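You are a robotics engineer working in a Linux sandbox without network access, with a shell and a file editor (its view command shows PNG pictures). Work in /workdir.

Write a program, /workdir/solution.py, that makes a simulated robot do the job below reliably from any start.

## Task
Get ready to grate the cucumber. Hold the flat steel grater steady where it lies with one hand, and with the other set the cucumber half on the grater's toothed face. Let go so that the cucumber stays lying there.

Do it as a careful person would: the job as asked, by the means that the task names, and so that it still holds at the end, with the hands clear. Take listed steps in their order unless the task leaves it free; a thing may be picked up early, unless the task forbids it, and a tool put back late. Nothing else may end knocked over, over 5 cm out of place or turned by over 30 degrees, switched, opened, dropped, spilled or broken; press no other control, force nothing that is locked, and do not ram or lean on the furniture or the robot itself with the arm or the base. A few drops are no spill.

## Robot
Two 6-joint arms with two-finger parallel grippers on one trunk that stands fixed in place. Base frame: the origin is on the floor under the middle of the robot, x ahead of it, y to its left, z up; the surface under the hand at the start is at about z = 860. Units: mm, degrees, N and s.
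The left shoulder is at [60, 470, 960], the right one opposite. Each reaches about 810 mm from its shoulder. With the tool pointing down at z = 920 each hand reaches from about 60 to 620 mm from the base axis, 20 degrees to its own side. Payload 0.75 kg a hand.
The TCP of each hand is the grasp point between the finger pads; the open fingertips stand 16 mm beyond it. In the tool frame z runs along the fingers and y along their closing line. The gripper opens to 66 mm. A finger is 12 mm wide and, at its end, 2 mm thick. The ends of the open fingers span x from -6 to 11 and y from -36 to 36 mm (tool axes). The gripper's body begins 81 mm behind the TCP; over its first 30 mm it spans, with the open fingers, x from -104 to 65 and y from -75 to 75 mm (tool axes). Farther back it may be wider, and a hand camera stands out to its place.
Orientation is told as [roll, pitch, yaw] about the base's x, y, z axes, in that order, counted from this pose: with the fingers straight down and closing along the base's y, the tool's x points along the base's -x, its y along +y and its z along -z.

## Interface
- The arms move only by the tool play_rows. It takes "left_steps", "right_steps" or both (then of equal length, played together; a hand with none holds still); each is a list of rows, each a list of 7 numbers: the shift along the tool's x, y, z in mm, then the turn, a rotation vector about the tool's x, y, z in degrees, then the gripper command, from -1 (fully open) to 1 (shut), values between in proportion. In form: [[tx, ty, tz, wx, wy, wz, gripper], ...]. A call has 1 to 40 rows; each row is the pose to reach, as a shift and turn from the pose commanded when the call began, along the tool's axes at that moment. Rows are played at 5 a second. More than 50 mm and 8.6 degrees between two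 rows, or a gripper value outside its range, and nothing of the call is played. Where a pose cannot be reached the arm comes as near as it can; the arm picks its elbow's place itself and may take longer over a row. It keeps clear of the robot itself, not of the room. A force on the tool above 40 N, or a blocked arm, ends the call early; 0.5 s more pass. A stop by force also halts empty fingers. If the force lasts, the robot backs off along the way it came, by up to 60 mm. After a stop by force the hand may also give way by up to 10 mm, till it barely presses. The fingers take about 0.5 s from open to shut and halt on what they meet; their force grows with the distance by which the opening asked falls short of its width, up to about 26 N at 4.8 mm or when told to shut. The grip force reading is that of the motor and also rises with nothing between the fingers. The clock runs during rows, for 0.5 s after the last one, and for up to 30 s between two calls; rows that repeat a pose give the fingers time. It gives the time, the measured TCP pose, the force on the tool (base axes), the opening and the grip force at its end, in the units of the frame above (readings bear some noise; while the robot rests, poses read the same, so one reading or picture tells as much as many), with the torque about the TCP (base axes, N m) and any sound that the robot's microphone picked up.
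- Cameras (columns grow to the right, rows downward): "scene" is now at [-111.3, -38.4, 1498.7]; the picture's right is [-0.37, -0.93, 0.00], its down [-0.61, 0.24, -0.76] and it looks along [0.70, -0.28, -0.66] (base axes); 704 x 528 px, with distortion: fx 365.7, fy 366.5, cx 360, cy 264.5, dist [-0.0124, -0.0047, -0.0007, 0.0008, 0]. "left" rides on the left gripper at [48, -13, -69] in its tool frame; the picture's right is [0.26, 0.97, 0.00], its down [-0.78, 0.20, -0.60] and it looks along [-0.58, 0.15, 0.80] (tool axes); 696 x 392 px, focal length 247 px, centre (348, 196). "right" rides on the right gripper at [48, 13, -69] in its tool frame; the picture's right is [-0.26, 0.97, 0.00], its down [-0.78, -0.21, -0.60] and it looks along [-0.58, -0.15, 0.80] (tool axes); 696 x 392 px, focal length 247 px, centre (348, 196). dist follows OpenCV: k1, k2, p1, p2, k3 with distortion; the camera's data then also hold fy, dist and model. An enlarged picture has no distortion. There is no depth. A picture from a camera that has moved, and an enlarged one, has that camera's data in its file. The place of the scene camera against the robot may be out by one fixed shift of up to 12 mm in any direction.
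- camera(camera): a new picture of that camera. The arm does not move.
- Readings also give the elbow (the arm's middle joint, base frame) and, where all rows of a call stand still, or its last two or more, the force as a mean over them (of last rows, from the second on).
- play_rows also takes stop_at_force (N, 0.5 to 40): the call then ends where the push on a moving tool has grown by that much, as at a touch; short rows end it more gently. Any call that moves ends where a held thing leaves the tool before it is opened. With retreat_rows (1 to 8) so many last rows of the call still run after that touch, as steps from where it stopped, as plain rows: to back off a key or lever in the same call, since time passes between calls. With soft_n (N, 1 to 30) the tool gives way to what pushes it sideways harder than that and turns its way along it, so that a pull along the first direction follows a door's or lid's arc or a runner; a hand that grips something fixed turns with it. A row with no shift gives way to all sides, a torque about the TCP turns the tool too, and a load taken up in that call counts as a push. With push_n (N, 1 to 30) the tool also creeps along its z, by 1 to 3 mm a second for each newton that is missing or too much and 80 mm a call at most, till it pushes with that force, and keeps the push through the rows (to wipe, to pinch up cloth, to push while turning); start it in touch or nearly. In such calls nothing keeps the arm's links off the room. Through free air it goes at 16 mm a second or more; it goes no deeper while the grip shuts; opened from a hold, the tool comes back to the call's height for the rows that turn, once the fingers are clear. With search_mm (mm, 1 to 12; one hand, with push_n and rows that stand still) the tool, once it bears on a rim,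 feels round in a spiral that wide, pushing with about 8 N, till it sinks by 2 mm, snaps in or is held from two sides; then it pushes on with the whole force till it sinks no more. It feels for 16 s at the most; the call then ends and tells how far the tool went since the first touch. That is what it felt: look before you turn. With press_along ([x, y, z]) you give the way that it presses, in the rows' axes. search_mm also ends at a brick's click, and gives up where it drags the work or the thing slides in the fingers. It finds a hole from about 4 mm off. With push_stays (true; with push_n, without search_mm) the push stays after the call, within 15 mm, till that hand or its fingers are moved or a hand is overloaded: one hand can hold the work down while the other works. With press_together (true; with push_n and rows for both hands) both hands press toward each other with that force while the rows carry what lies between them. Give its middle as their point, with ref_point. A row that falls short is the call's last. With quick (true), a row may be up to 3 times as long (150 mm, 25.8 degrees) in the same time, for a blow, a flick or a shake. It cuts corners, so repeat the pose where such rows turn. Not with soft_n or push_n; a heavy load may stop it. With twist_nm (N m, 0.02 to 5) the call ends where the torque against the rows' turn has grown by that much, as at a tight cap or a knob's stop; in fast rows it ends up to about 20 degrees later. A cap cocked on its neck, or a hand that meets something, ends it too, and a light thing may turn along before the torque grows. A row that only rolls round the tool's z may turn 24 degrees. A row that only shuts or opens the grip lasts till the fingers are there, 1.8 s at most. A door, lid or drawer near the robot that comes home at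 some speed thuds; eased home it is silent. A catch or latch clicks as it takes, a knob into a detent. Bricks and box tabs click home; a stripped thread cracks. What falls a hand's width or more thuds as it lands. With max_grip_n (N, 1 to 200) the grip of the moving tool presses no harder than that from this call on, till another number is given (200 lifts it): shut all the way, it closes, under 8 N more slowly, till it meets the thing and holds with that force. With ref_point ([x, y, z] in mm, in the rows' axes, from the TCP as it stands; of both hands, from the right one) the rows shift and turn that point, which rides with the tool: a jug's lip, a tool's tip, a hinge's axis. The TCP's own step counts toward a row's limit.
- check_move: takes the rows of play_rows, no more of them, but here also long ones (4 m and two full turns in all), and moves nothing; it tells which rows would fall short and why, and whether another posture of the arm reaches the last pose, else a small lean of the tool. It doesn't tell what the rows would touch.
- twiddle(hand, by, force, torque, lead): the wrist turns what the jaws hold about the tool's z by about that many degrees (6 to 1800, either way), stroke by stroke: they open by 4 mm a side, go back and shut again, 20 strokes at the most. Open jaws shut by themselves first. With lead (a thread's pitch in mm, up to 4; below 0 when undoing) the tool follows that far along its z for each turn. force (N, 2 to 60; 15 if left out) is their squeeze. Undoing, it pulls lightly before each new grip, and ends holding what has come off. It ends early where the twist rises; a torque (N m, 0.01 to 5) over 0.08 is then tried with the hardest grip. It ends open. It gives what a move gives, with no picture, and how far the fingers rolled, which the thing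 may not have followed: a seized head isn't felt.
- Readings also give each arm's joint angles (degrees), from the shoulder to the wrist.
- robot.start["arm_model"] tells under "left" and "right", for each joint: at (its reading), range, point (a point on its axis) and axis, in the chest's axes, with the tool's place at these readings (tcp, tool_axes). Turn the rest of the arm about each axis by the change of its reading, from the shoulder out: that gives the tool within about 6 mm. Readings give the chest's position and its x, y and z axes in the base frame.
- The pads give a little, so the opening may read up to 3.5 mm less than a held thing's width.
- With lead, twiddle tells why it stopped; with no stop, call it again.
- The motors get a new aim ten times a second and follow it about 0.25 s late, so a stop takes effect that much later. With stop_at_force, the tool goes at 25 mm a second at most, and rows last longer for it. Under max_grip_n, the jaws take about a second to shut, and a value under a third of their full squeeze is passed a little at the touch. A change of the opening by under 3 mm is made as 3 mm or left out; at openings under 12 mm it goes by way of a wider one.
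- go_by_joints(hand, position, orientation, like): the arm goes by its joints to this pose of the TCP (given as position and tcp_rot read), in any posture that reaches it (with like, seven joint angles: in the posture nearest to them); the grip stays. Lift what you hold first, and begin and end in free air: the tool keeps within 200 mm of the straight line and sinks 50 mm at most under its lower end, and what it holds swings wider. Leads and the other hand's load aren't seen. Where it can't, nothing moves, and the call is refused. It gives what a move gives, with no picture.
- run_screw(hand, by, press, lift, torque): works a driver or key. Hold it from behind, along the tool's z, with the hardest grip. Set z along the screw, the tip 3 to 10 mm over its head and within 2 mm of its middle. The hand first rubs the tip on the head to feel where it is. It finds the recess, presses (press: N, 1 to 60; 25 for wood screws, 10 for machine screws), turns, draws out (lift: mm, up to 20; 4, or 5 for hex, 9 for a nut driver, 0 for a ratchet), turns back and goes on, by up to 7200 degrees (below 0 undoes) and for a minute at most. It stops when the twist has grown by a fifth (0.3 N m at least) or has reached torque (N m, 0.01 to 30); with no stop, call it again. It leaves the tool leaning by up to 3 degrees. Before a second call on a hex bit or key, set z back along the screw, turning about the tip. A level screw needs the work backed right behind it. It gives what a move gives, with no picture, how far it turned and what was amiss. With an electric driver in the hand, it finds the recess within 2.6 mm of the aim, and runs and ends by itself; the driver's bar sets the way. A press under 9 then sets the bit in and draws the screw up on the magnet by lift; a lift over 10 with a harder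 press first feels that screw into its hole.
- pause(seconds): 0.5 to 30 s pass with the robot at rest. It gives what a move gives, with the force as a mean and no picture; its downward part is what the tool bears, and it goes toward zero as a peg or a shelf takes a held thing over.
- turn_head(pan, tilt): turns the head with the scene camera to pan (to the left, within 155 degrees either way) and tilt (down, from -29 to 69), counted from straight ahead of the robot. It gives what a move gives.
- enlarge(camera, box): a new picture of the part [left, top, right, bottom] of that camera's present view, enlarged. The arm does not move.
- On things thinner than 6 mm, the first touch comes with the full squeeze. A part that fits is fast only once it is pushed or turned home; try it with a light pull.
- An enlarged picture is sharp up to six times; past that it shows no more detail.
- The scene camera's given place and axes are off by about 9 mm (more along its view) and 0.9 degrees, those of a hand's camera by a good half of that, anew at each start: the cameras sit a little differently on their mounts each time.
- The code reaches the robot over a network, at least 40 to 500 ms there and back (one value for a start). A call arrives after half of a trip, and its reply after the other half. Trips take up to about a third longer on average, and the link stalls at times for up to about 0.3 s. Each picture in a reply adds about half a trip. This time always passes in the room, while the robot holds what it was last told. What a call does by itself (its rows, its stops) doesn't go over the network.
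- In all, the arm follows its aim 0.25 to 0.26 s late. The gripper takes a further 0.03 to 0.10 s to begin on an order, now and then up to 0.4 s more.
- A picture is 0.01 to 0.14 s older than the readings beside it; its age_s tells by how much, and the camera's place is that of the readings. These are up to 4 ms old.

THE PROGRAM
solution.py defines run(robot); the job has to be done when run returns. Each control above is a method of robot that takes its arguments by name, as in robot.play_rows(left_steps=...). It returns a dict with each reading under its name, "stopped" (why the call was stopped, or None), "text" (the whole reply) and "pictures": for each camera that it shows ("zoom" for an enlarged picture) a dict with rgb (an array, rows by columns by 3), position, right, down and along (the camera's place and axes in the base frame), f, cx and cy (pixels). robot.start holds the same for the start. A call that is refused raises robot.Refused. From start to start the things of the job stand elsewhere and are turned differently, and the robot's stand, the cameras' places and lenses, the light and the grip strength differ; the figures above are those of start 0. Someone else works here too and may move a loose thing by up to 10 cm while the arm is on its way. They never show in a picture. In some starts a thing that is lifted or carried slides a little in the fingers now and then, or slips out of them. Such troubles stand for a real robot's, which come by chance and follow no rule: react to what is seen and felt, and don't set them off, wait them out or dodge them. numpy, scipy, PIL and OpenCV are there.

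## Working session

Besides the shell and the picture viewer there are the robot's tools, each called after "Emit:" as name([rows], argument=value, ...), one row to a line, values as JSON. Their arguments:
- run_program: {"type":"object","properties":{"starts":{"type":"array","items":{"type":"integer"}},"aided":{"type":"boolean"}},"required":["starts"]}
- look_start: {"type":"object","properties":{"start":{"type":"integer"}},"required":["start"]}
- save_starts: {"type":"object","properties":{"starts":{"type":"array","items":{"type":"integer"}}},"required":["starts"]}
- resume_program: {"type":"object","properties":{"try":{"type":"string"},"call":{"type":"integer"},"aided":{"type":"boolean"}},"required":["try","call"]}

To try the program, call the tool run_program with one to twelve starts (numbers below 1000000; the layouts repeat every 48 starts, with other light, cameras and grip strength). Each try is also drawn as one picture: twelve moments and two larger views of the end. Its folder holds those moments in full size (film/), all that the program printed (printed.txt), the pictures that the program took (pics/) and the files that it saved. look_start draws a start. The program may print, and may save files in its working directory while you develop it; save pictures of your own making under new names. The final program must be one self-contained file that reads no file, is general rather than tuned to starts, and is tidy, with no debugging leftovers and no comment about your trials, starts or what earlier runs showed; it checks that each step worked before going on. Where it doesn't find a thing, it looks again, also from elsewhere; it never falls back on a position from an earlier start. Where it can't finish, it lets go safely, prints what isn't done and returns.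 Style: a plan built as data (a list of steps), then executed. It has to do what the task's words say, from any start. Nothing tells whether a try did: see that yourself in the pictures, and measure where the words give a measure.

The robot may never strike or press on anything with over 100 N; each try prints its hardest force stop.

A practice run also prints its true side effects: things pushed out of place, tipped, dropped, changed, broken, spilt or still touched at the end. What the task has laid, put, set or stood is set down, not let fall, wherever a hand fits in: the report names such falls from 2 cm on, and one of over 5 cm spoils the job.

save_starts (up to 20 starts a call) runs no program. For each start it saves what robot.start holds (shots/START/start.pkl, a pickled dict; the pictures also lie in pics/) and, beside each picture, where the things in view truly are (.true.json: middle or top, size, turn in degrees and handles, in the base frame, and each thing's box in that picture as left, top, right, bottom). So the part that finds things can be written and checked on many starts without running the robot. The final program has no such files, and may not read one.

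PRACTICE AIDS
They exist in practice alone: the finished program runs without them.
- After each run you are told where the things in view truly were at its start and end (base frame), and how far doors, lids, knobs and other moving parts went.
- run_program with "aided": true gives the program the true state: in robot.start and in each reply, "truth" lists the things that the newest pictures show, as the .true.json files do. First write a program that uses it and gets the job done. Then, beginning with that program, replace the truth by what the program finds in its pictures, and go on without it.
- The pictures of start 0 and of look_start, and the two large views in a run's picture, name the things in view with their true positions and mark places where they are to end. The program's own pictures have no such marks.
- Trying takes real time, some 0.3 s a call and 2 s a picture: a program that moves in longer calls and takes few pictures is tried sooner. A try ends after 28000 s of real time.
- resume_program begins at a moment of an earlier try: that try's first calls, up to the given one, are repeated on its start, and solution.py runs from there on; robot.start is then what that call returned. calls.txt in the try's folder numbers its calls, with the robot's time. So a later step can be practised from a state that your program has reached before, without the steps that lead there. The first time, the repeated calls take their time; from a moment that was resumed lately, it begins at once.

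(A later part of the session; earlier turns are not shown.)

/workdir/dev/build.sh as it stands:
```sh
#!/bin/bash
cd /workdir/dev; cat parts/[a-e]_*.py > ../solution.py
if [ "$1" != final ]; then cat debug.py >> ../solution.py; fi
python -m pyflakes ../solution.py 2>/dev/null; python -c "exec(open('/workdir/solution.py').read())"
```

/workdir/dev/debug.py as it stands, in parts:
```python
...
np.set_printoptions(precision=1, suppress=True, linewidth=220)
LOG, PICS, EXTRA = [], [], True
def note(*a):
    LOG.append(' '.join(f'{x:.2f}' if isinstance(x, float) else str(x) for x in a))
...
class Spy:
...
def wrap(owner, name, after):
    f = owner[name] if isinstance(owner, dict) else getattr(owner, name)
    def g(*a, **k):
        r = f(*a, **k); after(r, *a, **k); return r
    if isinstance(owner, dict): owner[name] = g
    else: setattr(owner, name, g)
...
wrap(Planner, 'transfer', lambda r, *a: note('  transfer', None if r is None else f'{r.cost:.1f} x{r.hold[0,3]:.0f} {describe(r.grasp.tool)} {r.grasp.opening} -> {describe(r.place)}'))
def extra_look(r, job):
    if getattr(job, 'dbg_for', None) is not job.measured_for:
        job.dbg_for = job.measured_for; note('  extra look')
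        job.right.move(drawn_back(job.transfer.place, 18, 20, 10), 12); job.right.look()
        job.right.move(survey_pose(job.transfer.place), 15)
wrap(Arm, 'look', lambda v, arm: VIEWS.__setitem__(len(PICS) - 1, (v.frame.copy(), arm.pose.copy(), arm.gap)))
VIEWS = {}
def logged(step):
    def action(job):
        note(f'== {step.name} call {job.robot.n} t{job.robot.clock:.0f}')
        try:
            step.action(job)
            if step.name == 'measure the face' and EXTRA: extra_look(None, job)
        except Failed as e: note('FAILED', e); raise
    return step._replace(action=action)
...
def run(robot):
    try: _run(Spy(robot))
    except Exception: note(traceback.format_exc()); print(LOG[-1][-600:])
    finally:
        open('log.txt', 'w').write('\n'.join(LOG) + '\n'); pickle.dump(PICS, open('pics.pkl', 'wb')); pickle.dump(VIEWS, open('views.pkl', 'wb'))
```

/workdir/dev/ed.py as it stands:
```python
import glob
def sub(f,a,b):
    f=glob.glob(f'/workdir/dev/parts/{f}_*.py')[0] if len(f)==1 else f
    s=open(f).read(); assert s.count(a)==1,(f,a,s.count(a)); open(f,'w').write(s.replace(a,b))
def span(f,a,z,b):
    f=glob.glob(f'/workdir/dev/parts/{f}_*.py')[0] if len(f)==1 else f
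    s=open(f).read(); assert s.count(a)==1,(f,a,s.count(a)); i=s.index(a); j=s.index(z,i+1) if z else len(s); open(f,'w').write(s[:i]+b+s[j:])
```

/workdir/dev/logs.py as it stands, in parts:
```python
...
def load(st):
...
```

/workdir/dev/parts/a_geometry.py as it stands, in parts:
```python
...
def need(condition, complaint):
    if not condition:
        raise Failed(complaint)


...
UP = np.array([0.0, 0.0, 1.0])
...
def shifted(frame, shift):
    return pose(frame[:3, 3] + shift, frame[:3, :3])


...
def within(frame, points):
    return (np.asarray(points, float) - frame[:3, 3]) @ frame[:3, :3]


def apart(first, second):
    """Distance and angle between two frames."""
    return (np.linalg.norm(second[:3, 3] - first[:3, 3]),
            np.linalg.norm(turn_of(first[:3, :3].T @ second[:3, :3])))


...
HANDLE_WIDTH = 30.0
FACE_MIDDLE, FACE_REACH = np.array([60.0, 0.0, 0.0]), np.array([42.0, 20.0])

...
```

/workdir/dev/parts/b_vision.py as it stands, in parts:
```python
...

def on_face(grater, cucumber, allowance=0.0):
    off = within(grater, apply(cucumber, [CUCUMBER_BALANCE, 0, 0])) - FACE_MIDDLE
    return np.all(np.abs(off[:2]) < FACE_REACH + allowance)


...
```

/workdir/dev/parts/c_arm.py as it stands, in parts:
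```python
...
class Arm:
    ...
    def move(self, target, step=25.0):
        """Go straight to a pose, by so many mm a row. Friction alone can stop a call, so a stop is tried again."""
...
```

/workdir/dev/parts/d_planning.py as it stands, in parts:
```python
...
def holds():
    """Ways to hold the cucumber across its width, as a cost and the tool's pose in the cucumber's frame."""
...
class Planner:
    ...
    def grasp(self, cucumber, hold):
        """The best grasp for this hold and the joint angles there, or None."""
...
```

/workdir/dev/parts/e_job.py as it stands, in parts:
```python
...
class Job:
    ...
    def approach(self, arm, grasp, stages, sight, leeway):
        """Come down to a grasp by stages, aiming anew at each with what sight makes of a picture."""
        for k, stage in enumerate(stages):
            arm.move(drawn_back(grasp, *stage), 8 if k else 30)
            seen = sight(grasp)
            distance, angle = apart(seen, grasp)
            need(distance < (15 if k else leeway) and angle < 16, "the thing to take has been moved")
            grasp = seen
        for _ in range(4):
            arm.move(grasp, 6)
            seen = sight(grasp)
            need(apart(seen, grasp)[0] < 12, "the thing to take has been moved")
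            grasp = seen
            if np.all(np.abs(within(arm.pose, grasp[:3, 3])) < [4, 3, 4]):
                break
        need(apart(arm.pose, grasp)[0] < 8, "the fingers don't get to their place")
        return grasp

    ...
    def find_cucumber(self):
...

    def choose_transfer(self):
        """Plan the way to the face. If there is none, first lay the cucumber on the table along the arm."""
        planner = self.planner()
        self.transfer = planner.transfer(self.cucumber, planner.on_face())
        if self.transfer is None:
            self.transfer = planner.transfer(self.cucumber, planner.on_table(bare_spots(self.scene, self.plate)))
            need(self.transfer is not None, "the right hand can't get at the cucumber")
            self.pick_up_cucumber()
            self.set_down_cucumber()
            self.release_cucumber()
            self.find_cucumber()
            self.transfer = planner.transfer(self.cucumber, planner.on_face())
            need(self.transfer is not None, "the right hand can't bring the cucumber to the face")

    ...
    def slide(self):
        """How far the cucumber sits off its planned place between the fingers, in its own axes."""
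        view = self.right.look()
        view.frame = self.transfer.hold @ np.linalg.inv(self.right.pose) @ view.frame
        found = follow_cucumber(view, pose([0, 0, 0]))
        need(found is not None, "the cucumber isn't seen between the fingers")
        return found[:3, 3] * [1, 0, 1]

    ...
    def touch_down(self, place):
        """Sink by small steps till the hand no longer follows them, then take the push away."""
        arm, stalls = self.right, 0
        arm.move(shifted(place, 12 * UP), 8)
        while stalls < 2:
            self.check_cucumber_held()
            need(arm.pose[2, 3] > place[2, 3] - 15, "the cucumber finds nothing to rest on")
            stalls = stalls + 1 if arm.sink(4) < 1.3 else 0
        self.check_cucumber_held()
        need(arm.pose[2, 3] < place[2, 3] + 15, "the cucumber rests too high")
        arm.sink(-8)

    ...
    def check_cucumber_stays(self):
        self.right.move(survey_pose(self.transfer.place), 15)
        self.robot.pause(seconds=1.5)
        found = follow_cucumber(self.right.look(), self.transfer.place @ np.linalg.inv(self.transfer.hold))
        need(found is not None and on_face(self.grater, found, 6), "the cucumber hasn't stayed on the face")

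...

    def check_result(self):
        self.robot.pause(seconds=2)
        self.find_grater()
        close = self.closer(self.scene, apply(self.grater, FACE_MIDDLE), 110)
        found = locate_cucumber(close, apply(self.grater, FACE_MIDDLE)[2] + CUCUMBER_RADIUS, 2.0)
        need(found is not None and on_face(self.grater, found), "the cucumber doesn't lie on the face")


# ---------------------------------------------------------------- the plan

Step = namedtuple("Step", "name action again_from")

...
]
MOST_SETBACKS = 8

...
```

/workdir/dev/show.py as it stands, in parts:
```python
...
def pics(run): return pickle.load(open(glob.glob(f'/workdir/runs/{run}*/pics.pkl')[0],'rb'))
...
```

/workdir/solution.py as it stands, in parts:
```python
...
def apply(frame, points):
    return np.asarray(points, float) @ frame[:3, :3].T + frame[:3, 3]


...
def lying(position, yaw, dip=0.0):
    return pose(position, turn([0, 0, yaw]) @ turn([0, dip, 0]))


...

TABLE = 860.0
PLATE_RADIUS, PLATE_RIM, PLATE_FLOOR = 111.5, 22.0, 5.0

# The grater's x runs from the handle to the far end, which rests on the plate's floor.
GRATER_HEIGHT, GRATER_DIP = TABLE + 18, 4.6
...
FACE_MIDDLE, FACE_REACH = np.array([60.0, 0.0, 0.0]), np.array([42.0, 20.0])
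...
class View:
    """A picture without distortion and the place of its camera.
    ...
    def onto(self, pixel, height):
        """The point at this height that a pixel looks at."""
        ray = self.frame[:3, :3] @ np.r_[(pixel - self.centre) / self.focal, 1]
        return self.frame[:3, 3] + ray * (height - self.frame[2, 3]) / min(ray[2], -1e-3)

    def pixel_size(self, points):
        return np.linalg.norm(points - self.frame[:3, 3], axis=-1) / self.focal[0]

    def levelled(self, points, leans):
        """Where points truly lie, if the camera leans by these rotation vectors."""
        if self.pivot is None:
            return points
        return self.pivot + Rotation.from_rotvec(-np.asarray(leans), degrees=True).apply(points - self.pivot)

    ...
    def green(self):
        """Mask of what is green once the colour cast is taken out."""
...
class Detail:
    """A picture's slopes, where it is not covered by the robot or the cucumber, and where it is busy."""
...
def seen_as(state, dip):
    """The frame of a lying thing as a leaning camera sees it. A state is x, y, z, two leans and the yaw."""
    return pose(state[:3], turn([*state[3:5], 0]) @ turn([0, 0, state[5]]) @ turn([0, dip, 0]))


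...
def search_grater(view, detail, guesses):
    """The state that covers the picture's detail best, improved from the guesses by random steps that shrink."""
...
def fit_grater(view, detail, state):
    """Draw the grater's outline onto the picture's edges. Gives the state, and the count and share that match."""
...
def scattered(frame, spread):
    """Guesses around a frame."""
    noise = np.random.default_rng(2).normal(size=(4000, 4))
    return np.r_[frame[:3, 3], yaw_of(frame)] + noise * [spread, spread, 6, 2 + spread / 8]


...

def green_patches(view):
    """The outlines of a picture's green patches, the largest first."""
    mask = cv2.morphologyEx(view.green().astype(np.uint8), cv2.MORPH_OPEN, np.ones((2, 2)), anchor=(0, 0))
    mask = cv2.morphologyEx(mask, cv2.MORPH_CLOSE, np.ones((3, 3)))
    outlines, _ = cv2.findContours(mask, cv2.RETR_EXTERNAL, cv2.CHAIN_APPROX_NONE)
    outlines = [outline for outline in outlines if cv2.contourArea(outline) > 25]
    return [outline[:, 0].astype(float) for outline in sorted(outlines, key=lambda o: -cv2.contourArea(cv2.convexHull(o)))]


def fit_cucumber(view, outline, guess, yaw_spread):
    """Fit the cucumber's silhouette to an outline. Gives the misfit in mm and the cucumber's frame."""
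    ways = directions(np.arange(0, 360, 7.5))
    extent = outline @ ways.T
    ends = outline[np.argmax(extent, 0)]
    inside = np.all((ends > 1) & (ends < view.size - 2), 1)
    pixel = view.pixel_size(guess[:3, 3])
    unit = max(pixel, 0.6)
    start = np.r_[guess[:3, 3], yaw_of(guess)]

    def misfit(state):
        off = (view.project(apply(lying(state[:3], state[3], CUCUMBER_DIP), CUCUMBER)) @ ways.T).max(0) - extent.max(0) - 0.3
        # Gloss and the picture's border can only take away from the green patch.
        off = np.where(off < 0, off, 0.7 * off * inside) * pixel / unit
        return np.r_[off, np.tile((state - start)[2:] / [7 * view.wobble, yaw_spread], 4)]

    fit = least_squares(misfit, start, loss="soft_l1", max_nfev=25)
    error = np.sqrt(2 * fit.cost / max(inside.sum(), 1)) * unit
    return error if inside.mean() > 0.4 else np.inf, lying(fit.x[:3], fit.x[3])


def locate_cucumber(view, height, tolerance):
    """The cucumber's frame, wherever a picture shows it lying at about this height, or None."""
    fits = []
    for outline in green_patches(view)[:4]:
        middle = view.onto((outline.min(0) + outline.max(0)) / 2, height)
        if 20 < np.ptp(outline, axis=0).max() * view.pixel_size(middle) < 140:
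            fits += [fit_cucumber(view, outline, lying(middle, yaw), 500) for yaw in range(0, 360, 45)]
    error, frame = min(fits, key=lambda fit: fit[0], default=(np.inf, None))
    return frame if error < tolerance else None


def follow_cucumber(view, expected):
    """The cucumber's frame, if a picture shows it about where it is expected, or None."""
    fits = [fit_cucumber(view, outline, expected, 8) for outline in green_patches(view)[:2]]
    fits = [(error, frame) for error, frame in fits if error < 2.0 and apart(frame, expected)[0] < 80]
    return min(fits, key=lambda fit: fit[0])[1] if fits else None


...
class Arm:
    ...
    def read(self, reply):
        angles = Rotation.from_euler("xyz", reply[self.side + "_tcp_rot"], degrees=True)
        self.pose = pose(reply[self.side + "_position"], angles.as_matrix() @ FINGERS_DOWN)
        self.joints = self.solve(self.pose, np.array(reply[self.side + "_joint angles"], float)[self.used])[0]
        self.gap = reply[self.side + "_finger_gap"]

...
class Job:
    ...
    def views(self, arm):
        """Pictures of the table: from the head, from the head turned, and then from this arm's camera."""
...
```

View /workdir/dev/v.png

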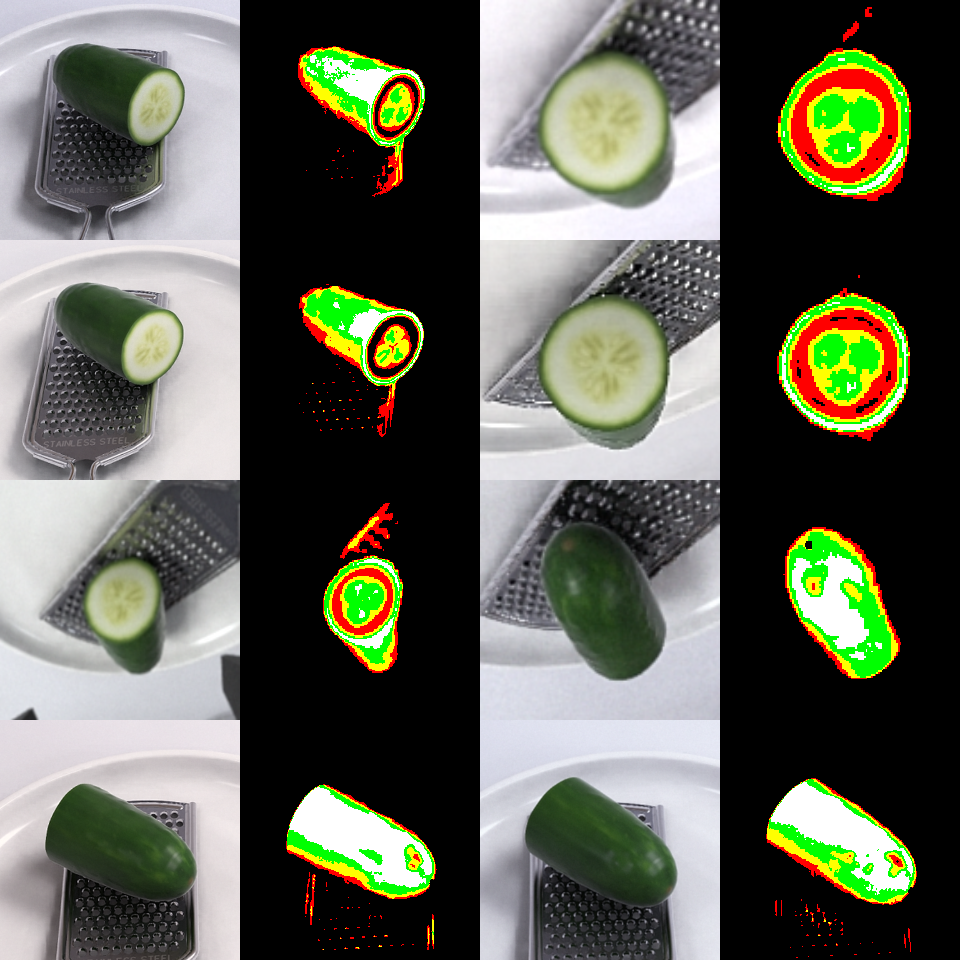

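```bash
cd /workdir/dev; cat > e1.py <<'E'
from ed import *
span('b','def green_patches(view):','def fit_cucumber','''def green_patches(view, count):
    """The outlines of a picture's largest green patches, each also without the thin tails that reflections add."""
    mask = cv2.morphologyEx(view.green().astype(np.uint8), cv2.MORPH_OPEN, np.ones((2, 2)), anchor=(0, 0))
    mask = cv2.morphologyEx(mask, cv2.MORPH_CLOSE, np.ones((3, 3)))
    outlines, _ = cv2.findContours(mask, cv2.RETR_EXTERNAL, cv2.CHAIN_APPROX_NONE)
    outlines = [outline for outline in outlines if cv2.contourArea(outline) > 25]
    for outline in sorted(outlines, key=lambda outline: -cv2.contourArea(cv2.convexHull(outline)))[:count]:
        yield outline[:, 0].astype(float)
        patch = cv2.drawContours(np.zeros_like(mask), [outline], -1, 1, cv2.FILLED)
        depth = cv2.distanceTransform(patch, cv2.DIST_L2, 5)
        _, parts = cv2.connectedComponents((depth > 0.4 * depth.max()).astype(np.uint8))
        beside_core = (parts != parts.flat[np.argmax(depth)]).astype(np.uint8)
        trimmed = patch * (cv2.distanceTransform(beside_core, cv2.DIST_L2, 5) < 0.55 * depth.max() + 1)
        if trimmed.sum() < 0.995 * patch.sum():
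            yield np.vstack(cv2.findContours(trimmed, cv2.RETR_EXTERNAL, cv2.CHAIN_APPROX_NONE)[0])[:, 0].astype(float)


''')
sub('b','''    for outline in green_patches(view)[:4]:
        middle = view.onto((outline.min(0) + outline.max(0)) / 2, height)
        if 20 < np.ptp(outline, axis=0).max() * view.pixel_size(middle) < 140:''','''    for outline in green_patches(view, 12):
        middle = view.onto((outline.min(0) + outline.max(0)) / 2, height)
        size = np.ptp(outline, axis=0).max() * view.pixel_size(middle)
        if 20 < size < 140 and np.all((WORK_AREA[0] < middle[:2]) & (middle[:2] < WORK_AREA[1])):''')
sub('b','for outline in green_patches(view)[:2]]','for outline in green_patches(view, 2)]')
sub('a','TABLE = 860.0\n','TABLE = 860.0\nWORK_AREA = np.array([(120, -650), (820, 450)])\n')
E
python e1.py; ./build.sh final; cat > t9.py <<'E'
import pickle,sys,glob,re,numpy as np,cv2
exec(open('/workdir/solution.py').read())
np.set_printoptions(precision=1,suppress=True)
def tr(t,n): return [x for x in t if x['name']==n]
for run in sorted(glob.glob('/workdir/runs/011*')):
    P=pickle.load(open(run+'/pics.pkl','rb')); V=pickle.load(open(run+'/views.pkl','rb')); out=[]
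    for i,(n,cam,p,t) in enumerate(P):
        c=tr(t or [],'cucumber half')
        if not c or not 890<c[0]['centre'][2]<896 or len(out)>3: continue
        c=c[0]; v=View(p)
        if cam=='zoom':
            f=locate_cucumber(v,892,9); 
            e=min([fit_cucumber(v,o,f,20)[0] for o in green_patches(v,2)]) if f is not None else 0
            out.append(f"Z{i} {None if f is None else f[:3,3]-c['centre']} {e:.1f}")
        elif cam=='right':
            v.frame=V[i][0]; v.pivot=V[i][1][:3,3]; v.wobble=1.0
            e,f=min([fit_cucumber(v,o,lying(c['centre'],c['yaw']),8) for o in green_patches(v,2)],key=lambda x:x[0])
            out.append(f"R{i} {f[:3,3]-c['centre']} {e:.1f}")
    print(run[-11:],'; '.join(out))
E
python t9.py
```

```text
/011_start1 R18 [  1.4   3.5 -14. ] 0.5; Z20 [12.4 -5.4 -1. ] 0.2; Z21 [11.9 -5.4 -1. ] 0.3
011_start13 R20 [-6.2 -1.  -7.8] 1.0; Z22 [24.2 14.1 -0.7] 1.2; Z23 None 0.0; Z24 [24.2 13.8 -0.8] 1.2
011_start14 R21 [ -2.7 -18.6  -0.8] 0.8; Z25 [ -0.3 -16.5  -0.3] 2.5; R26 [-11.3 -14.9  12.9] 1.2; R27 [ -2.9 -16.4   3.1] 0.8
011_start21 R19 [ 13.6 -10.8 -24.5] 0.7; Z21 [24.8 -1.3 -0.6] 0.8; Z22 [24.4 -1.5 -0.5] 0.8
011_start26 R37 [ 1.5  5.9 -1.5] 0.3; Z39 [ 10.4 -19.1  -1. ] 0.3; Z40 [  9.9 -19.2  -1. ] 0.3
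011_start28 R19 [-4.1 -2.5 -8. ] 1.2; Z21 [11.4 -2.1  0.2] 1.1; Z22 [11.2 -2.3  0.2] 1.0; Z24 [11.6 -2.   0.2] 1.0
/011_start3 R20 [ 5.  -5.7 -1.5] 0.4; Z22 [30.2 17.5 -0.6] 0.7; Z23 [29.9 17.4 -0.5] 0.7
011_start32 
/011_start4 R18 [ 2.8 -1.3 -6.4] 0.4; Z20 [16.4 10.7 -1. ] 0.2; Z21 [16.  10.7 -1. ] 0.3
/011_start6 R18 [-0.8 -2.1  0.3] 0.9; Z20 [ 4.6  2.3 -0.8] 1.0; Z21 [ 4.3  2.  -0.8] 1.0; Z23 [ 4.8  2.2 -0.8] 1.1
```

```bash
cd /workdir/dev; cat > t10.py <<'E'
import pickle,sys,glob,re,numpy as np,cv2
exec(open('/workdir/solution.py').read())
np.set_printoptions(precision=1,suppress=True)
def tr(t,n): return [x for x in t if x['name']==n]
for run in sorted(glob.glob('/workdir/runs/011*')):
    P=pickle.load(open(run+'/pics.pkl','rb')); V=pickle.load(open(run+'/views.pkl','rb')); L=open(run+'/log.txt').read()
    if 'extra look' not in L: continue
    i=int(re.findall(r'grater fit (\d+)',L[:L.index('extra look')])[-1])
    g=tr(P[i][3],'grater')[0]; G=lying(g['centre'],0,GRATER_DIP); out=[]
    for k in (i,i+1):
        v=View(P[k][2]); v.frame=V[k][0]; v.pivot=V[k][1][:3,3]; v.wobble=1.0
        d=Detail(v); s,m,sh=fit_grater(v,d,search_grater(v,d,scattered(G,14)))
        lean=[*s[3:5],s[5]]; raw=apply(seen_as(s,GRATER_DIP),FACE_MIDDLE); mid=v.levelled(raw,lean)
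        out.append(f"raw {raw-apply(G,FACE_MIDDLE)} lev {mid-apply(G,FACE_MIDDLE)} lean {np.array(lean)} {m} {sh:.2f}")
    # offset between read and true at release
    seg=L[L.index('== set the cuc'):]; seg=seg[:seg.index('== let go of the cuc')] if '== let go of the cuc' in seg else seg
    tool=np.array([float(x) for x in re.findall(r'rows \d+ \[([^\]]*)\]',seg)[-1].split()])
    c=np.array(eval(re.findall(r'cucumber half (\([^)]*\))',seg)[-1]))
    tf=re.findall(r'transfer [\d.]+ x(-?\d+).*-> \[([^\]]*)\] h(-?\d+)',L[:L.index('== set the cuc')])[-1]
    fo=re.findall(r'follow \d+ \(array\(\[([^\]]*)\]',seg)
    print(run[-11:],'tool-cuc',tool-c,'hold x',tf[0],'h',tf[2],'inhand',fo[0] if fo else None, 'cuc-face',c-apply(G,FACE_MIDDLE)); print('   '+'\n   '.join(out))
E
python t10.py
```

```text
/011_start1 tool-cuc [13.5 18.   0.6] hold x 18 h 45 inhand -1.6,  0. , -1.6 cuc-face [-2.8 -2.  19.8]
   raw [  0.5  -3.6 -10.4] lev [-1.3  4.2 -7.1] lean [-5.1 -2.3  2.4] 85 0.89
   raw [ 15.9   5.1 -13.6] lev [ 20.9   4.6 -11.7] lean [-2.7  3.3  8.3] 47 0.76
011_start13 tool-cuc [-4.6  3.3  3.9] hold x -4 h 55 inhand -1.8, -3.9,  0.  cuc-face [-4.8 -2.  24.8]
   raw [-4.3 -1.9 -5.7] lev [-4.3 -2.9 -6.5] lean [-0.3 -1.4  1.7] 82 0.89
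   raw [-2.   1.2 -4.3] lev [-0.4  0.7 -3.7] lean [-2.2 -0.5  5.4] 76 0.92
011_start14 tool-cuc [  1.6 -18.6   9.8] hold x 4 h 44 inhand -2.7,  1.3, -3.  cuc-face [10.2  7.  19.8]
   raw [-0.2 -6.6  0.7] lev [  7.4 -11.3   1.5] lean [ 5.   7.2 -5.8] 84 0.97
   raw [ 0.1 -9.9 -0. ] lev [  5.6 -13.9  -0.5] lean [ 4.7  7.2 -5.9] 64 0.98
011_start21 tool-cuc [17.6 -2.1 -5.9] hold x 4 h 44 inhand -7.2, -2.4,  1.7 cuc-face [-1.8 -3.  20.8]
   raw [ -0.5 -11.9 -12.9] lev [ 9.3 -7.8 -6.4] lean [-2.1  5.2 -0. ] 70 1.00
   raw [  2.8 -14.2 -10.6] lev [  7.1 -11.6  -9.6] lean [-2.1  4.3 -2.3] 52 0.90
011_start26 tool-cuc [0.9 6.9 8. ] hold x -4 h 43 inhand -1.3, -3.6, -7.6 cuc-face [ -2.8 -13.   19.8]
   raw [-2.5  3.2  0.6] lev [-4.5  1.  -2.5] lean [ 0.2 -2.4  1.5] 69 0.85
   raw [-3.3  2.4  0.2] lev [-3.2  2.1  0.1] lean [-1.2 -1.5  3.6] 60 0.90
011_start28 tool-cuc [-24.1 -24.6   5.8] hold x 18 h 55 inhand -11.5,  -0.1,  -4.8 cuc-face [12.2 -8.  24.8]
   raw [-2.  -1.3 -5.8] lev [-3.2 -1.  -6.5] lean [-2.2 -3.1  2.9] 85 0.88
   raw [-1.8 -2.4 -4.8] lev [-1.6 -1.8 -4.3] lean [-3.1 -2.5  4.8] 74 1.00
/011_start3 tool-cuc [12.4 -2.4  5.3] hold x 4 h 45 inhand -0.8, -3.3, -2.5 cuc-face [-2.8 -5.  18.8]
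   raw [ 2.6 -5.2  3.9] lev [ 3.7 -9.5  1.7] lean [ 3.2  1.5 -1.3] 75 0.77
   raw [ 1.6 -9.1  1.5] lev [  4.5 -10.3   1.7] lean [ 1.2  2.8 -0.7] 61 1.00
/011_start4 tool-cuc [ 4.9 -1.9  6.1] hold x 4 h 44 inhand  4.1, -2.8, -5.  cuc-face [-1.8 -3.  20.8]
   raw [-1.5 -1.2 -2.7] lev [ 1.  -2.2 -2.1] lean [ 0.6  1.4 -0.2] 87 0.93
   raw [ 0.2 -3.2 -1.5] lev [ 3.1 -3.7 -0.9] lean [0.3 2.6 0.3] 67 0.99
/011_start6 tool-cuc [-14.1 -11.4   6.5] hold x 11 h 45 inhand -2.9, -2.4,  5.4 cuc-face [ 6.2 -4.  19.8]
   raw [ -5.4 -12.7   5.8] lev [  2.4 -23.3   2.6] lean [ 2.5 -0.   6.1] 64 0.71
   raw [-2.2 -0.3  0.8] lev [-3.3 -0.5  0.2] lean [ 0.1 -1.5  0.4] 58 0.89
```

```bash
cd /workdir/dev; cat > e2.py <<'E'
from ed import *
sub('e','''            grasp = seen
            if np.all(np.abs(within(arm.pose, grasp[:3, 3])) < [4, 3, 4]):
                break
        need(apart(arm.pose, grasp)[0] < 8,''','''            grasp = shifted(grasp, (seen - grasp)[:3, 3] / 2)
            if np.all(np.abs(within(arm.pose, grasp[:3, 3])) < [4, 3, 4]):
                break
        need(apart(arm.pose, grasp)[0] < 9,''')
sub('e','return found[:3, 3] * [1, 0, 1]','return found[:3, 3] * [1, 0.5, 0.5]')
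sub('e','arm.move(shifted(place, 12 * UP), 8)','arm.move(shifted(place, 14 * UP), 8)')
span('e','    def check_result(self):','# ---------------------------------------------------------------- the plan','''    def check_result(self):
        self.robot.pause(seconds=2)
        self.find_cucumber()
        need(not self.cucumber_off_face(), "the cucumber doesn't lie on the face")


''')
sub('e','''    def choose_transfer(self):''','''    def cucumber_off_face(self):
        return not on_face(self.grater, self.cucumber)

    def choose_transfer(self):''')
span('e','Step = namedtuple','MOST_SETBACKS','''# After a setback the plan goes on from the step that again_from names. A step is left out unless only_if holds.
Step = namedtuple("Step", "name action again_from only_if", defaults=[lambda job: True])

PLAN = [
    Step("calibrate the hand cameras", Job.calibrate_cameras, "calibrate the hand cameras"),
    Step("find the grater", Job.find_grater, "find the grater"),
    Step("hold the grater", Job.hold_grater, "find the grater"),
    Step("find the cucumber", Job.find_cucumber, "find the cucumber"),
    Step("choose how to take the cucumber", Job.choose_transfer, "find the cucumber", Job.cucumber_off_face),
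    Step("measure the face", Job.measure_face, "find the grater", Job.cucumber_off_face),
    Step("check the hold on the grater", Job.check_grater_held, "find the grater", Job.cucumber_off_face),
    Step("pick up the cucumber", Job.pick_up_cucumber, "find the cucumber", Job.cucumber_off_face),
    Step("set the cucumber on the face", Job.set_down_cucumber, "find the cucumber", Job.cucumber_off_face),
    Step("let go of the cucumber", Job.release_cucumber, "find the cucumber", Job.cucumber_off_face),
    Step("see that the cucumber stays", Job.check_cucumber_stays, "find the cucumber", Job.cucumber_off_face),
    Step("clear the hands", Job.clear_hands, "clear the hands"),
    Step("check the result", Job.check_result, "find the grater"),
]
''')
sub('e','''            step.action(job)
            at += 1''','''            if step.only_if(job):
                step.action(job)
            at += 1''')
sub('a','np.array([42.0, 20.0])','np.array([46.0, 24.0])')
sub('e','found is not None and on_face(self.grater, found, 6)','found is not None and on_face(self.grater, found)')
sub('b','def on_face(grater, cucumber, allowance=0.0):','def on_face(grater, cucumber):')
sub('b','FACE_REACH + allowance','FACE_REACH')
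sub('debug.py','LOG, PICS, EXTRA = [], [], True','LOG, PICS, EXTRA = [], [], False\nSAID = []\n_print = print\ndef print(s): SAID.append(s); note("PRINT", s)')
span('debug.py','def extra_look','wrap(Arm, \'look\'','''def extra_look(job):
    job.robot.camera(camera='left')
wrap(Job, 'slide', lambda r, job: extra_look(job))
''')
sub('debug.py',"            if step.name == 'measure the face' and EXTRA: extra_look(None, job)\n","")
sub('debug.py',"print(LOG[-1][-600:])\n    finally:\n","_print(LOG[-1][-600:])\n    finally:\n        _print(len(SAID), ' '.join(s[:70] for s in SAID[:3] if s[:3] != 'The'), SAID[-1][:16] if SAID else '')\n")
E
python e2.py; ./build.sh; cat > sm.py <<'E'
import sys,glob,re,numpy as np
for run in sorted(glob.glob(f'/workdir/runs/{sys.argv[1]}*'),key=lambda r:int(r.split('start')[1])):
    try: L=open(run+'/log.txt').read()
    except Exception: print(run,'no log'); continue
    def tr(n): return [(np.array(eval(a)),float(b),float(c)) for a,b,c in re.findall(r'truth \d+ '+n+r' (\([^)]*\)) (\S+) (\S+)',L)]
    g,c=tr('grater'),tr('cucumber half')
    s=''
    if g: s=f"g moved {g[-1][0]-g[0][0]} {g[-1][1]-g[0][1]:.0f} maxtilt {max(x[2] for x in g):.0f} cuc-face {c[-1][0]-g[-1][0]-[60,0,0]} yaw {c[-1][1]:.0f} tilt {c[-1][2]:.0f}"
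    t=re.findall(r'\.(\d+) t([\d.]+)',L)[-1]
    print(run.split('start')[1],f't{t[1]}',s,'stops',L.count('!!'),[x[7:45] for x in re.findall('FAILED.*',L)][:4])
E
```

```text
(no output)
```

Emit:
run_program(starts=[2,5,7,8,9,10,11,12,15,16,17,32], aided=true)

```text
start 2: the program ran to its end; ended at 167 s after 108 calls; force stops 0; side effects: none; picture: runs/012_start2/film.png
truly, at the start (base frame, mm): grater middle [466.0, 13.0, 878.0], turned -90.0 degrees; cucumber half middle [512.0, -326.0, 879.0], turned -102.0 degrees; sponge middle [630.0, 670.0, 876.0]; plate middle [500.0, 0.0, 871.0], turned -90.0 degrees; tea strainer middle [630.0, 500.0, 884.0], turned 75.0 degrees; teaspoon middle [650.0, -275.0, 867.0], turned -6.0 degrees; dish brush middle [580.0, 980.0, 930.0], turned -82.0 degrees; mask brush middle [640.0, -396.0, 864.0], turned 8.0 degrees; spoon middle [660.0, -335.0, 869.0], turned 3.0 degrees
truly, at the end (base frame, mm): grater middle [460.0, 11.0, 878.0], turned -91.0 degrees; cucumber half middle [523.0, 20.0, 893.0], turned -126.0 degrees; kitchen scale tare button middle [590.0, -609.0, 879.0], slid to -0.0 (shut 0.0, open 2.0); small glass bowl middle [640.0, 300.0, 884.0], turned -90.0 degrees; tea strainer middle [630.0, 500.0, 884.0], turned 75.0 degrees; mask brush middle [640.0, -396.0, 864.0], turned 8.0 degrees
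truly, parts that move: kitchen scale tare button slides from 0 (shut) to 2 (open) mm: -0 at the start, -0 to -0 on the way, -0 at the end
2 Could not see that the cucumber stays: the cucumber hasn't stayed on t The cucumber hal

start 5: the program ran to its end; ended at 128 s after 69 calls; force stops 0; side effects: none; picture: runs/012_start5/film.png
truly, at the start (base frame, mm): grater middle [466.0, -36.0, 878.0], turned -90.0 degrees; cucumber half middle [446.0, -293.0, 879.0], turned 140.0 degrees; plate middle [500.0, -50.0, 871.0], turned -90.0 degrees; small glass bowl middle [640.0, 250.0, 884.0], turned -90.0 degrees
truly, at the end (base frame, mm): grater middle [465.0, -40.0, 878.0], turned -90.0 degrees; cucumber half middle [525.0, -36.0, 893.0], turned 43.0 degrees; tea strainer middle [630.0, 450.0, 884.0], turned 75.0 degrees; kitchen scale tare button middle [590.0, -659.0, 879.0], slid to -0.0 (shut 0.0, open 2.0); small glass bowl middle [640.0, 250.0, 884.0], turned -90.0 degrees; mask brush middle [641.0, -446.0, 864.0], turned 8.0 degrees
truly, parts that move: kitchen scale tare button slides from 0 (shut) to 2 (open) mm: -0 at the start, -0 to -0 on the way, -0 at the end
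1  The cucumber hal

start 7: the program ran to its end; ended at 116 s after 77 calls; force stops 0; side effects: none; picture: runs/012_start7/film.png
truly, at the start (base frame, mm): grater middle [516.0, 14.0, 878.0], turned -90.0 degrees; cucumber half middle [460.0, -166.0, 879.0], turned 97.0 degrees; plate middle [550.0, 0.0, 871.0], turned -90.0 degrees; small glass bowl middle [690.0, 300.0, 884.0], turned -90.0 degrees
truly, at the end (base frame, mm): grater middle [515.0, 13.0, 878.0], turned -90.0 degrees; cucumber half middle [580.0, 13.0, 893.0], turned 44.0 degrees; kitchen scale tare button middle [640.0, -609.0, 879.0], slid to -0.0 (shut 0.0, open 2.0); small glass bowl middle [690.0, 300.0, 884.0], turned -90.0 degrees
truly, parts that move: kitchen scale tare button slides from 0 (shut) to 2 (open) mm: -0 at the start, -0 to -0 on the way, -0 at the end
1  The cucumber hal

start 8: the program ran to its end; ended at 105 s after 71 calls; force stops 0; side effects: cucumber half broken; picture: runs/012_start8/film.png
truly, at the start (base frame, mm): grater middle [516.0, 14.0, 878.0], turned -90.0 degrees; cucumber half middle [609.0, -177.0, 879.0], turned -83.0 degrees; plate middle [550.0, 0.0, 871.0], turned -90.0 degrees; teaspoon middle [700.0, -275.0, 867.0], turned -6.0 degrees; mask brush middle [691.0, -396.0, 864.0], turned 8.0 degrees; spoon middle [710.0, -335.0, 869.0], turned 3.0 degrees; small glass bowl middle [690.0, 300.0, 884.0], turned -90.0 degrees
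truly, at the end (base frame, mm): grater middle [515.0, 14.0, 878.0], turned -91.0 degrees; cucumber half middle [579.0, 18.0, 893.0], turned -120.0 degrees; kitchen scale tare button middle [640.0, -609.0, 879.0], slid to -0.0 (shut 0.0, open 2.0); small glass bowl middle [690.0, 300.0, 884.0], turned -90.0 degrees
truly, parts that move: kitchen scale tare button slides from 0 (shut) to 2 (open) mm: -0 at the start, -0 to -0 on the way, -0 at the end
1  The cucumber hal

start 9: the program ran to its end; ended at 137 s after 84 calls; force stops 1, the hardest at 40 N; side effects: none; picture: runs/012_start9/film.png
truly, at the start (base frame, mm): grater middle [466.0, 63.0, 878.0], turned -90.0 degrees; cucumber half middle [455.0, -284.0, 879.0], turned 28.0 degrees; plate middle [500.0, 50.0, 871.0], turned -90.0 degrees; teaspoon middle [650.0, -225.0, 867.0], turned -6.0 degrees; mask brush middle [640.0, -346.0, 864.0], turned 8.0 degrees; spoon middle [660.0, -285.0, 869.0], turned 3.0 degrees; small glass bowl middle [640.0, 350.0, 884.0], turned -90.0 degrees
truly, at the end (base frame, mm): grater middle [465.0, 64.0, 878.0], turned -91.0 degrees; cucumber half middle [521.0, 40.0, 894.0], turned 43.0 degrees; kitchen scale tare button middle [590.0, -559.0, 879.0], slid to -0.0 (shut 0.0, open 2.0); small glass bowl middle [640.0, 350.0, 884.0], turned -90.0 degrees; plate middle [500.0, 50.0, 871.0], turned -90.0 degrees; kitchen scale middle [680.0, -510.0, 869.0], turned -94.0 degrees; tea strainer middle [630.0, 550.0, 884.0], turned 75.0 degrees; mask brush middle [640.0, -346.0, 864.0], turned 8.0 degrees
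truly, parts that move: kitchen scale tare button slides from 0 (shut) to 2 (open) mm: -0 at the start, -0 to -0 on the way, -0 at the end
2 Could not pick up the cucumber: the thing to take has been moved. The cucumber hal

start 10: the program ran to its end; ended at 122 s after 70 calls; force stops 0; side effects: none; picture: runs/012_start10/film.png
truly, at the start (base frame, mm): grater middle [416.0, 64.0, 878.0], turned -90.0 degrees; cucumber half middle [395.0, -257.0, 879.0], turned -114.0 degrees; plate middle [450.0, 50.0, 871.0], turned -90.0 degrees; teaspoon middle [600.0, -225.0, 867.0], turned -6.0 degrees; spoon middle [610.0, -285.0, 869.0], turned 3.0 degrees; mask brush middle [591.0, -346.0, 864.0], turned 8.0 degrees
truly, at the end (base frame, mm): grater middle [416.0, 63.0, 878.0], turned -90.0 degrees; cucumber half middle [484.0, 72.0, 893.0], turned -133.0 degrees; kitchen scale tare button middle [540.0, -559.0, 879.0], slid to -0.0 (shut 0.0, open 2.0); small glass bowl middle [590.0, 350.0, 884.0], turned -90.0 degrees; tea strainer middle [580.0, 550.0, 884.0], turned 75.0 degrees; kitchen scale middle [630.0, -510.0, 869.0], turned -94.0 degrees; mask brush middle [591.0, -346.0, 864.0], turned 8.0 degrees; plate middle [450.0, 50.0, 871.0], turned -90.0 degrees
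truly, parts that move: kitchen scale tare button slides from 0 (shut) to 2 (open) mm: -0 at the start, -0 to -0 on the way, -0 at the end
1  The cucumber hal

start 11: the program ran to its end; ended at 115 s after 71 calls; force stops 0; side effects: none; picture: runs/012_start11/film.png
truly, at the start (base frame, mm): grater middle [416.0, 13.0, 878.0], turned -90.0 degrees; cucumber half middle [414.0, -334.0, 879.0], turned -57.0 degrees; sponge middle [580.0, 670.0, 876.0]; tea strainer middle [580.0, 500.0, 884.0], turned 75.0 degrees; dish brush middle [530.0, 980.0, 930.0], turned -82.0 degrees; plate middle [450.0, 0.0, 871.0], turned -90.0 degrees; teaspoon middle [600.0, -275.0, 867.0], turned -6.0 degrees
truly, at the end (base frame, mm): grater middle [416.0, 14.0, 878.0], turned -90.0 degrees; cucumber half middle [470.0, 11.0, 893.0], turned 68.0 degrees; kitchen scale tare button middle [540.0, -609.0, 879.0], slid to -0.0 (shut 0.0, open 2.0); small glass bowl middle [590.0, 300.0, 884.0], turned -90.0 degrees; tea strainer middle [580.0, 500.0, 884.0], turned 75.0 degrees; mask brush middle [590.0, -396.0, 864.0], turned 8.0 degrees; kitchen scale middle [630.0, -560.0, 869.0], turned -94.0 degrees; spoon middle [610.0, -335.0, 869.0], turned 3.0 degrees
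truly, parts that move: kitchen scale tare button slides from 0 (shut) to 2 (open) mm: -0 at the start, -0 to -0 on the way, -0 at the end
1  The cucumber hal

start 12: the program ran to its end; ended at 116 s after 76 calls; force stops 0; side effects: none; picture: runs/012_start12/film.png
truly, at the start (base frame, mm): grater middle [466.0, 13.0, 878.0], turned -90.0 degrees; cucumber half middle [388.0, -250.0, 879.0], turned 38.0 degrees; plate middle [500.0, 0.0, 871.0], turned -90.0 degrees; small glass bowl middle [640.0, 300.0, 884.0], turned -90.0 degrees
truly, at the end (base frame, mm): grater middle [465.0, 14.0, 878.0], turned -91.0 degrees; cucumber half middle [521.0, 10.0, 893.0], turned 54.0 degrees; kitchen scale tare button middle [590.0, -609.0, 879.0], slid to -0.0 (shut 0.0, open 2.0); small glass bowl middle [640.0, 300.0, 884.0], turned -90.0 degrees; tea strainer middle [630.0, 500.0, 884.0], turned 75.0 degrees; mask brush middle [640.0, -396.0, 864.0], turned 8.0 degrees
truly, parts that move: kitchen scale tare button slides from 0 (shut) to 2 (open) mm: -0 at the start, -0 to -0 on the way, -0 at the end
1  The cucumber hal

start 15: the program ran to its end; ended at 106 s after 69 calls; force stops 0; side effects: none; picture: runs/012_start15/film.png
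truly, at the start (base frame, mm): grater middle [466.0, -37.0, 878.0], turned -90.0 degrees; cucumber half middle [558.0, -248.0, 879.0], turned -172.0 degrees; plate middle [500.0, -50.0, 871.0], turned -90.0 degrees; small glass bowl middle [640.0, 250.0, 884.0], turned -90.0 degrees
truly, at the end (base frame, mm): grater middle [466.0, -37.0, 878.0], turned -90.0 degrees; cucumber half middle [530.0, -31.0, 893.0], turned -133.0 degrees; kitchen scale tare button middle [590.0, -659.0, 879.0], slid to -0.0 (shut 0.0, open 2.0); tea strainer middle [630.0, 450.0, 884.0], turned 75.0 degrees; small glass bowl middle [640.0, 250.0, 884.0], turned -90.0 degrees; mask brush middle [640.0, -446.0, 864.0], turned 8.0 degrees
truly, parts that move: kitchen scale tare button slides from 0 (shut) to 2 (open) mm: -0 at the start, -0 to -0 on the way, -0 at the end
1  The cucumber hal

start 16: the program ran to its end; ended at 108 s after 73 calls; force stops 0; side effects: none; picture: runs/012_start16/film.png
truly, at the start (base frame, mm): grater middle [516.0, 14.0, 878.0], turned -90.0 degrees; cucumber half middle [568.0, -315.0, 879.0], turned 64.0 degrees; plate middle [550.0, 0.0, 871.0], turned -90.0 degrees; small glass bowl middle [690.0, 300.0, 884.0], turned -90.0 degrees
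truly, at the end (base frame, mm): grater middle [515.0, 13.0, 878.0], turned -91.0 degrees; cucumber half middle [567.0, 4.0, 894.0], turned 52.0 degrees; kitchen scale tare button middle [640.0, -609.0, 879.0], slid to -0.0 (shut 0.0, open 2.0)
truly, parts that move: kitchen scale tare button slides from 0 (shut) to 2 (open) mm: -0 at the start, -0 to -0 on the way, -0 at the end
1  The cucumber hal

start 17: the program ran to its end; ended at 112 s after 77 calls; force stops 0; side effects: none; picture: runs/012_start17/film.png
truly, at the start (base frame, mm): grater middle [516.0, 14.0, 878.0], turned -90.0 degrees; cucumber half middle [614.0, -202.0, 879.0], turned 97.0 degrees; plate middle [550.0, 0.0, 871.0], turned -90.0 degrees; small glass bowl middle [690.0, 300.0, 884.0], turned -90.0 degrees; teaspoon middle [700.0, -275.0, 867.0], turned -6.0 degrees
truly, at the end (base frame, mm): grater middle [515.0, 12.0, 878.0], turned -90.0 degrees; cucumber half middle [576.0, 7.0, 893.0], turned 53.0 degrees; kitchen scale tare button middle [640.0, -609.0, 879.0], slid to -0.0 (shut 0.0, open 2.0)
truly, parts that move: kitchen scale tare button slides from 0 (shut) to 2 (open) mm: -0 at the start, -0 to -0 on the way, -0 at the end
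1  The cucumber hal

start 32: the program ran to its end; ended at 112 s after 68 calls; force stops 0; side effects: none; picture: runs/012_start32/film.png
truly, at the start (base frame, mm): grater middle [416.0, -37.0, 878.0], turned -90.0 degrees; cucumber half middle [362.0, -306.0, 879.0], turned -86.0 degrees; plate middle [450.0, -50.0, 871.0], turned -90.0 degrees; small glass bowl middle [590.0, 250.0, 884.0], turned -90.0 degrees; teaspoon middle [600.0, -325.0, 867.0], turned -6.0 degrees
truly, at the end (base frame, mm): grater middle [416.0, -38.0, 878.0], turned -90.0 degrees; cucumber half middle [482.0, -41.0, 893.0], turned 26.0 degrees; tea strainer middle [580.0, 450.0, 884.0], turned 75.0 degrees; kitchen scale tare button middle [540.0, -659.0, 879.0], slid to -0.0 (shut 0.0, open 2.0); small glass bowl middle [590.0, 250.0, 884.0], turned -90.0 degrees; mask brush middle [590.0, -446.0, 864.0], turned 8.0 degrees; sponge middle [580.0, 620.0, 876.0]; kitchen scale middle [630.0, -610.0, 869.0], turned -94.0 degrees; spoon middle [610.0, -385.0, 869.0], turned 3.0 degrees; teaspoon middle [600.0, -325.0, 867.0], turned -6.0 degrees
truly, parts that move: kitchen scale tare button slides from 0 (shut) to 2 (open) mm: -0 at the start, -0 to -0 on the way, -0 at the end
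1  The cucumber hal
```

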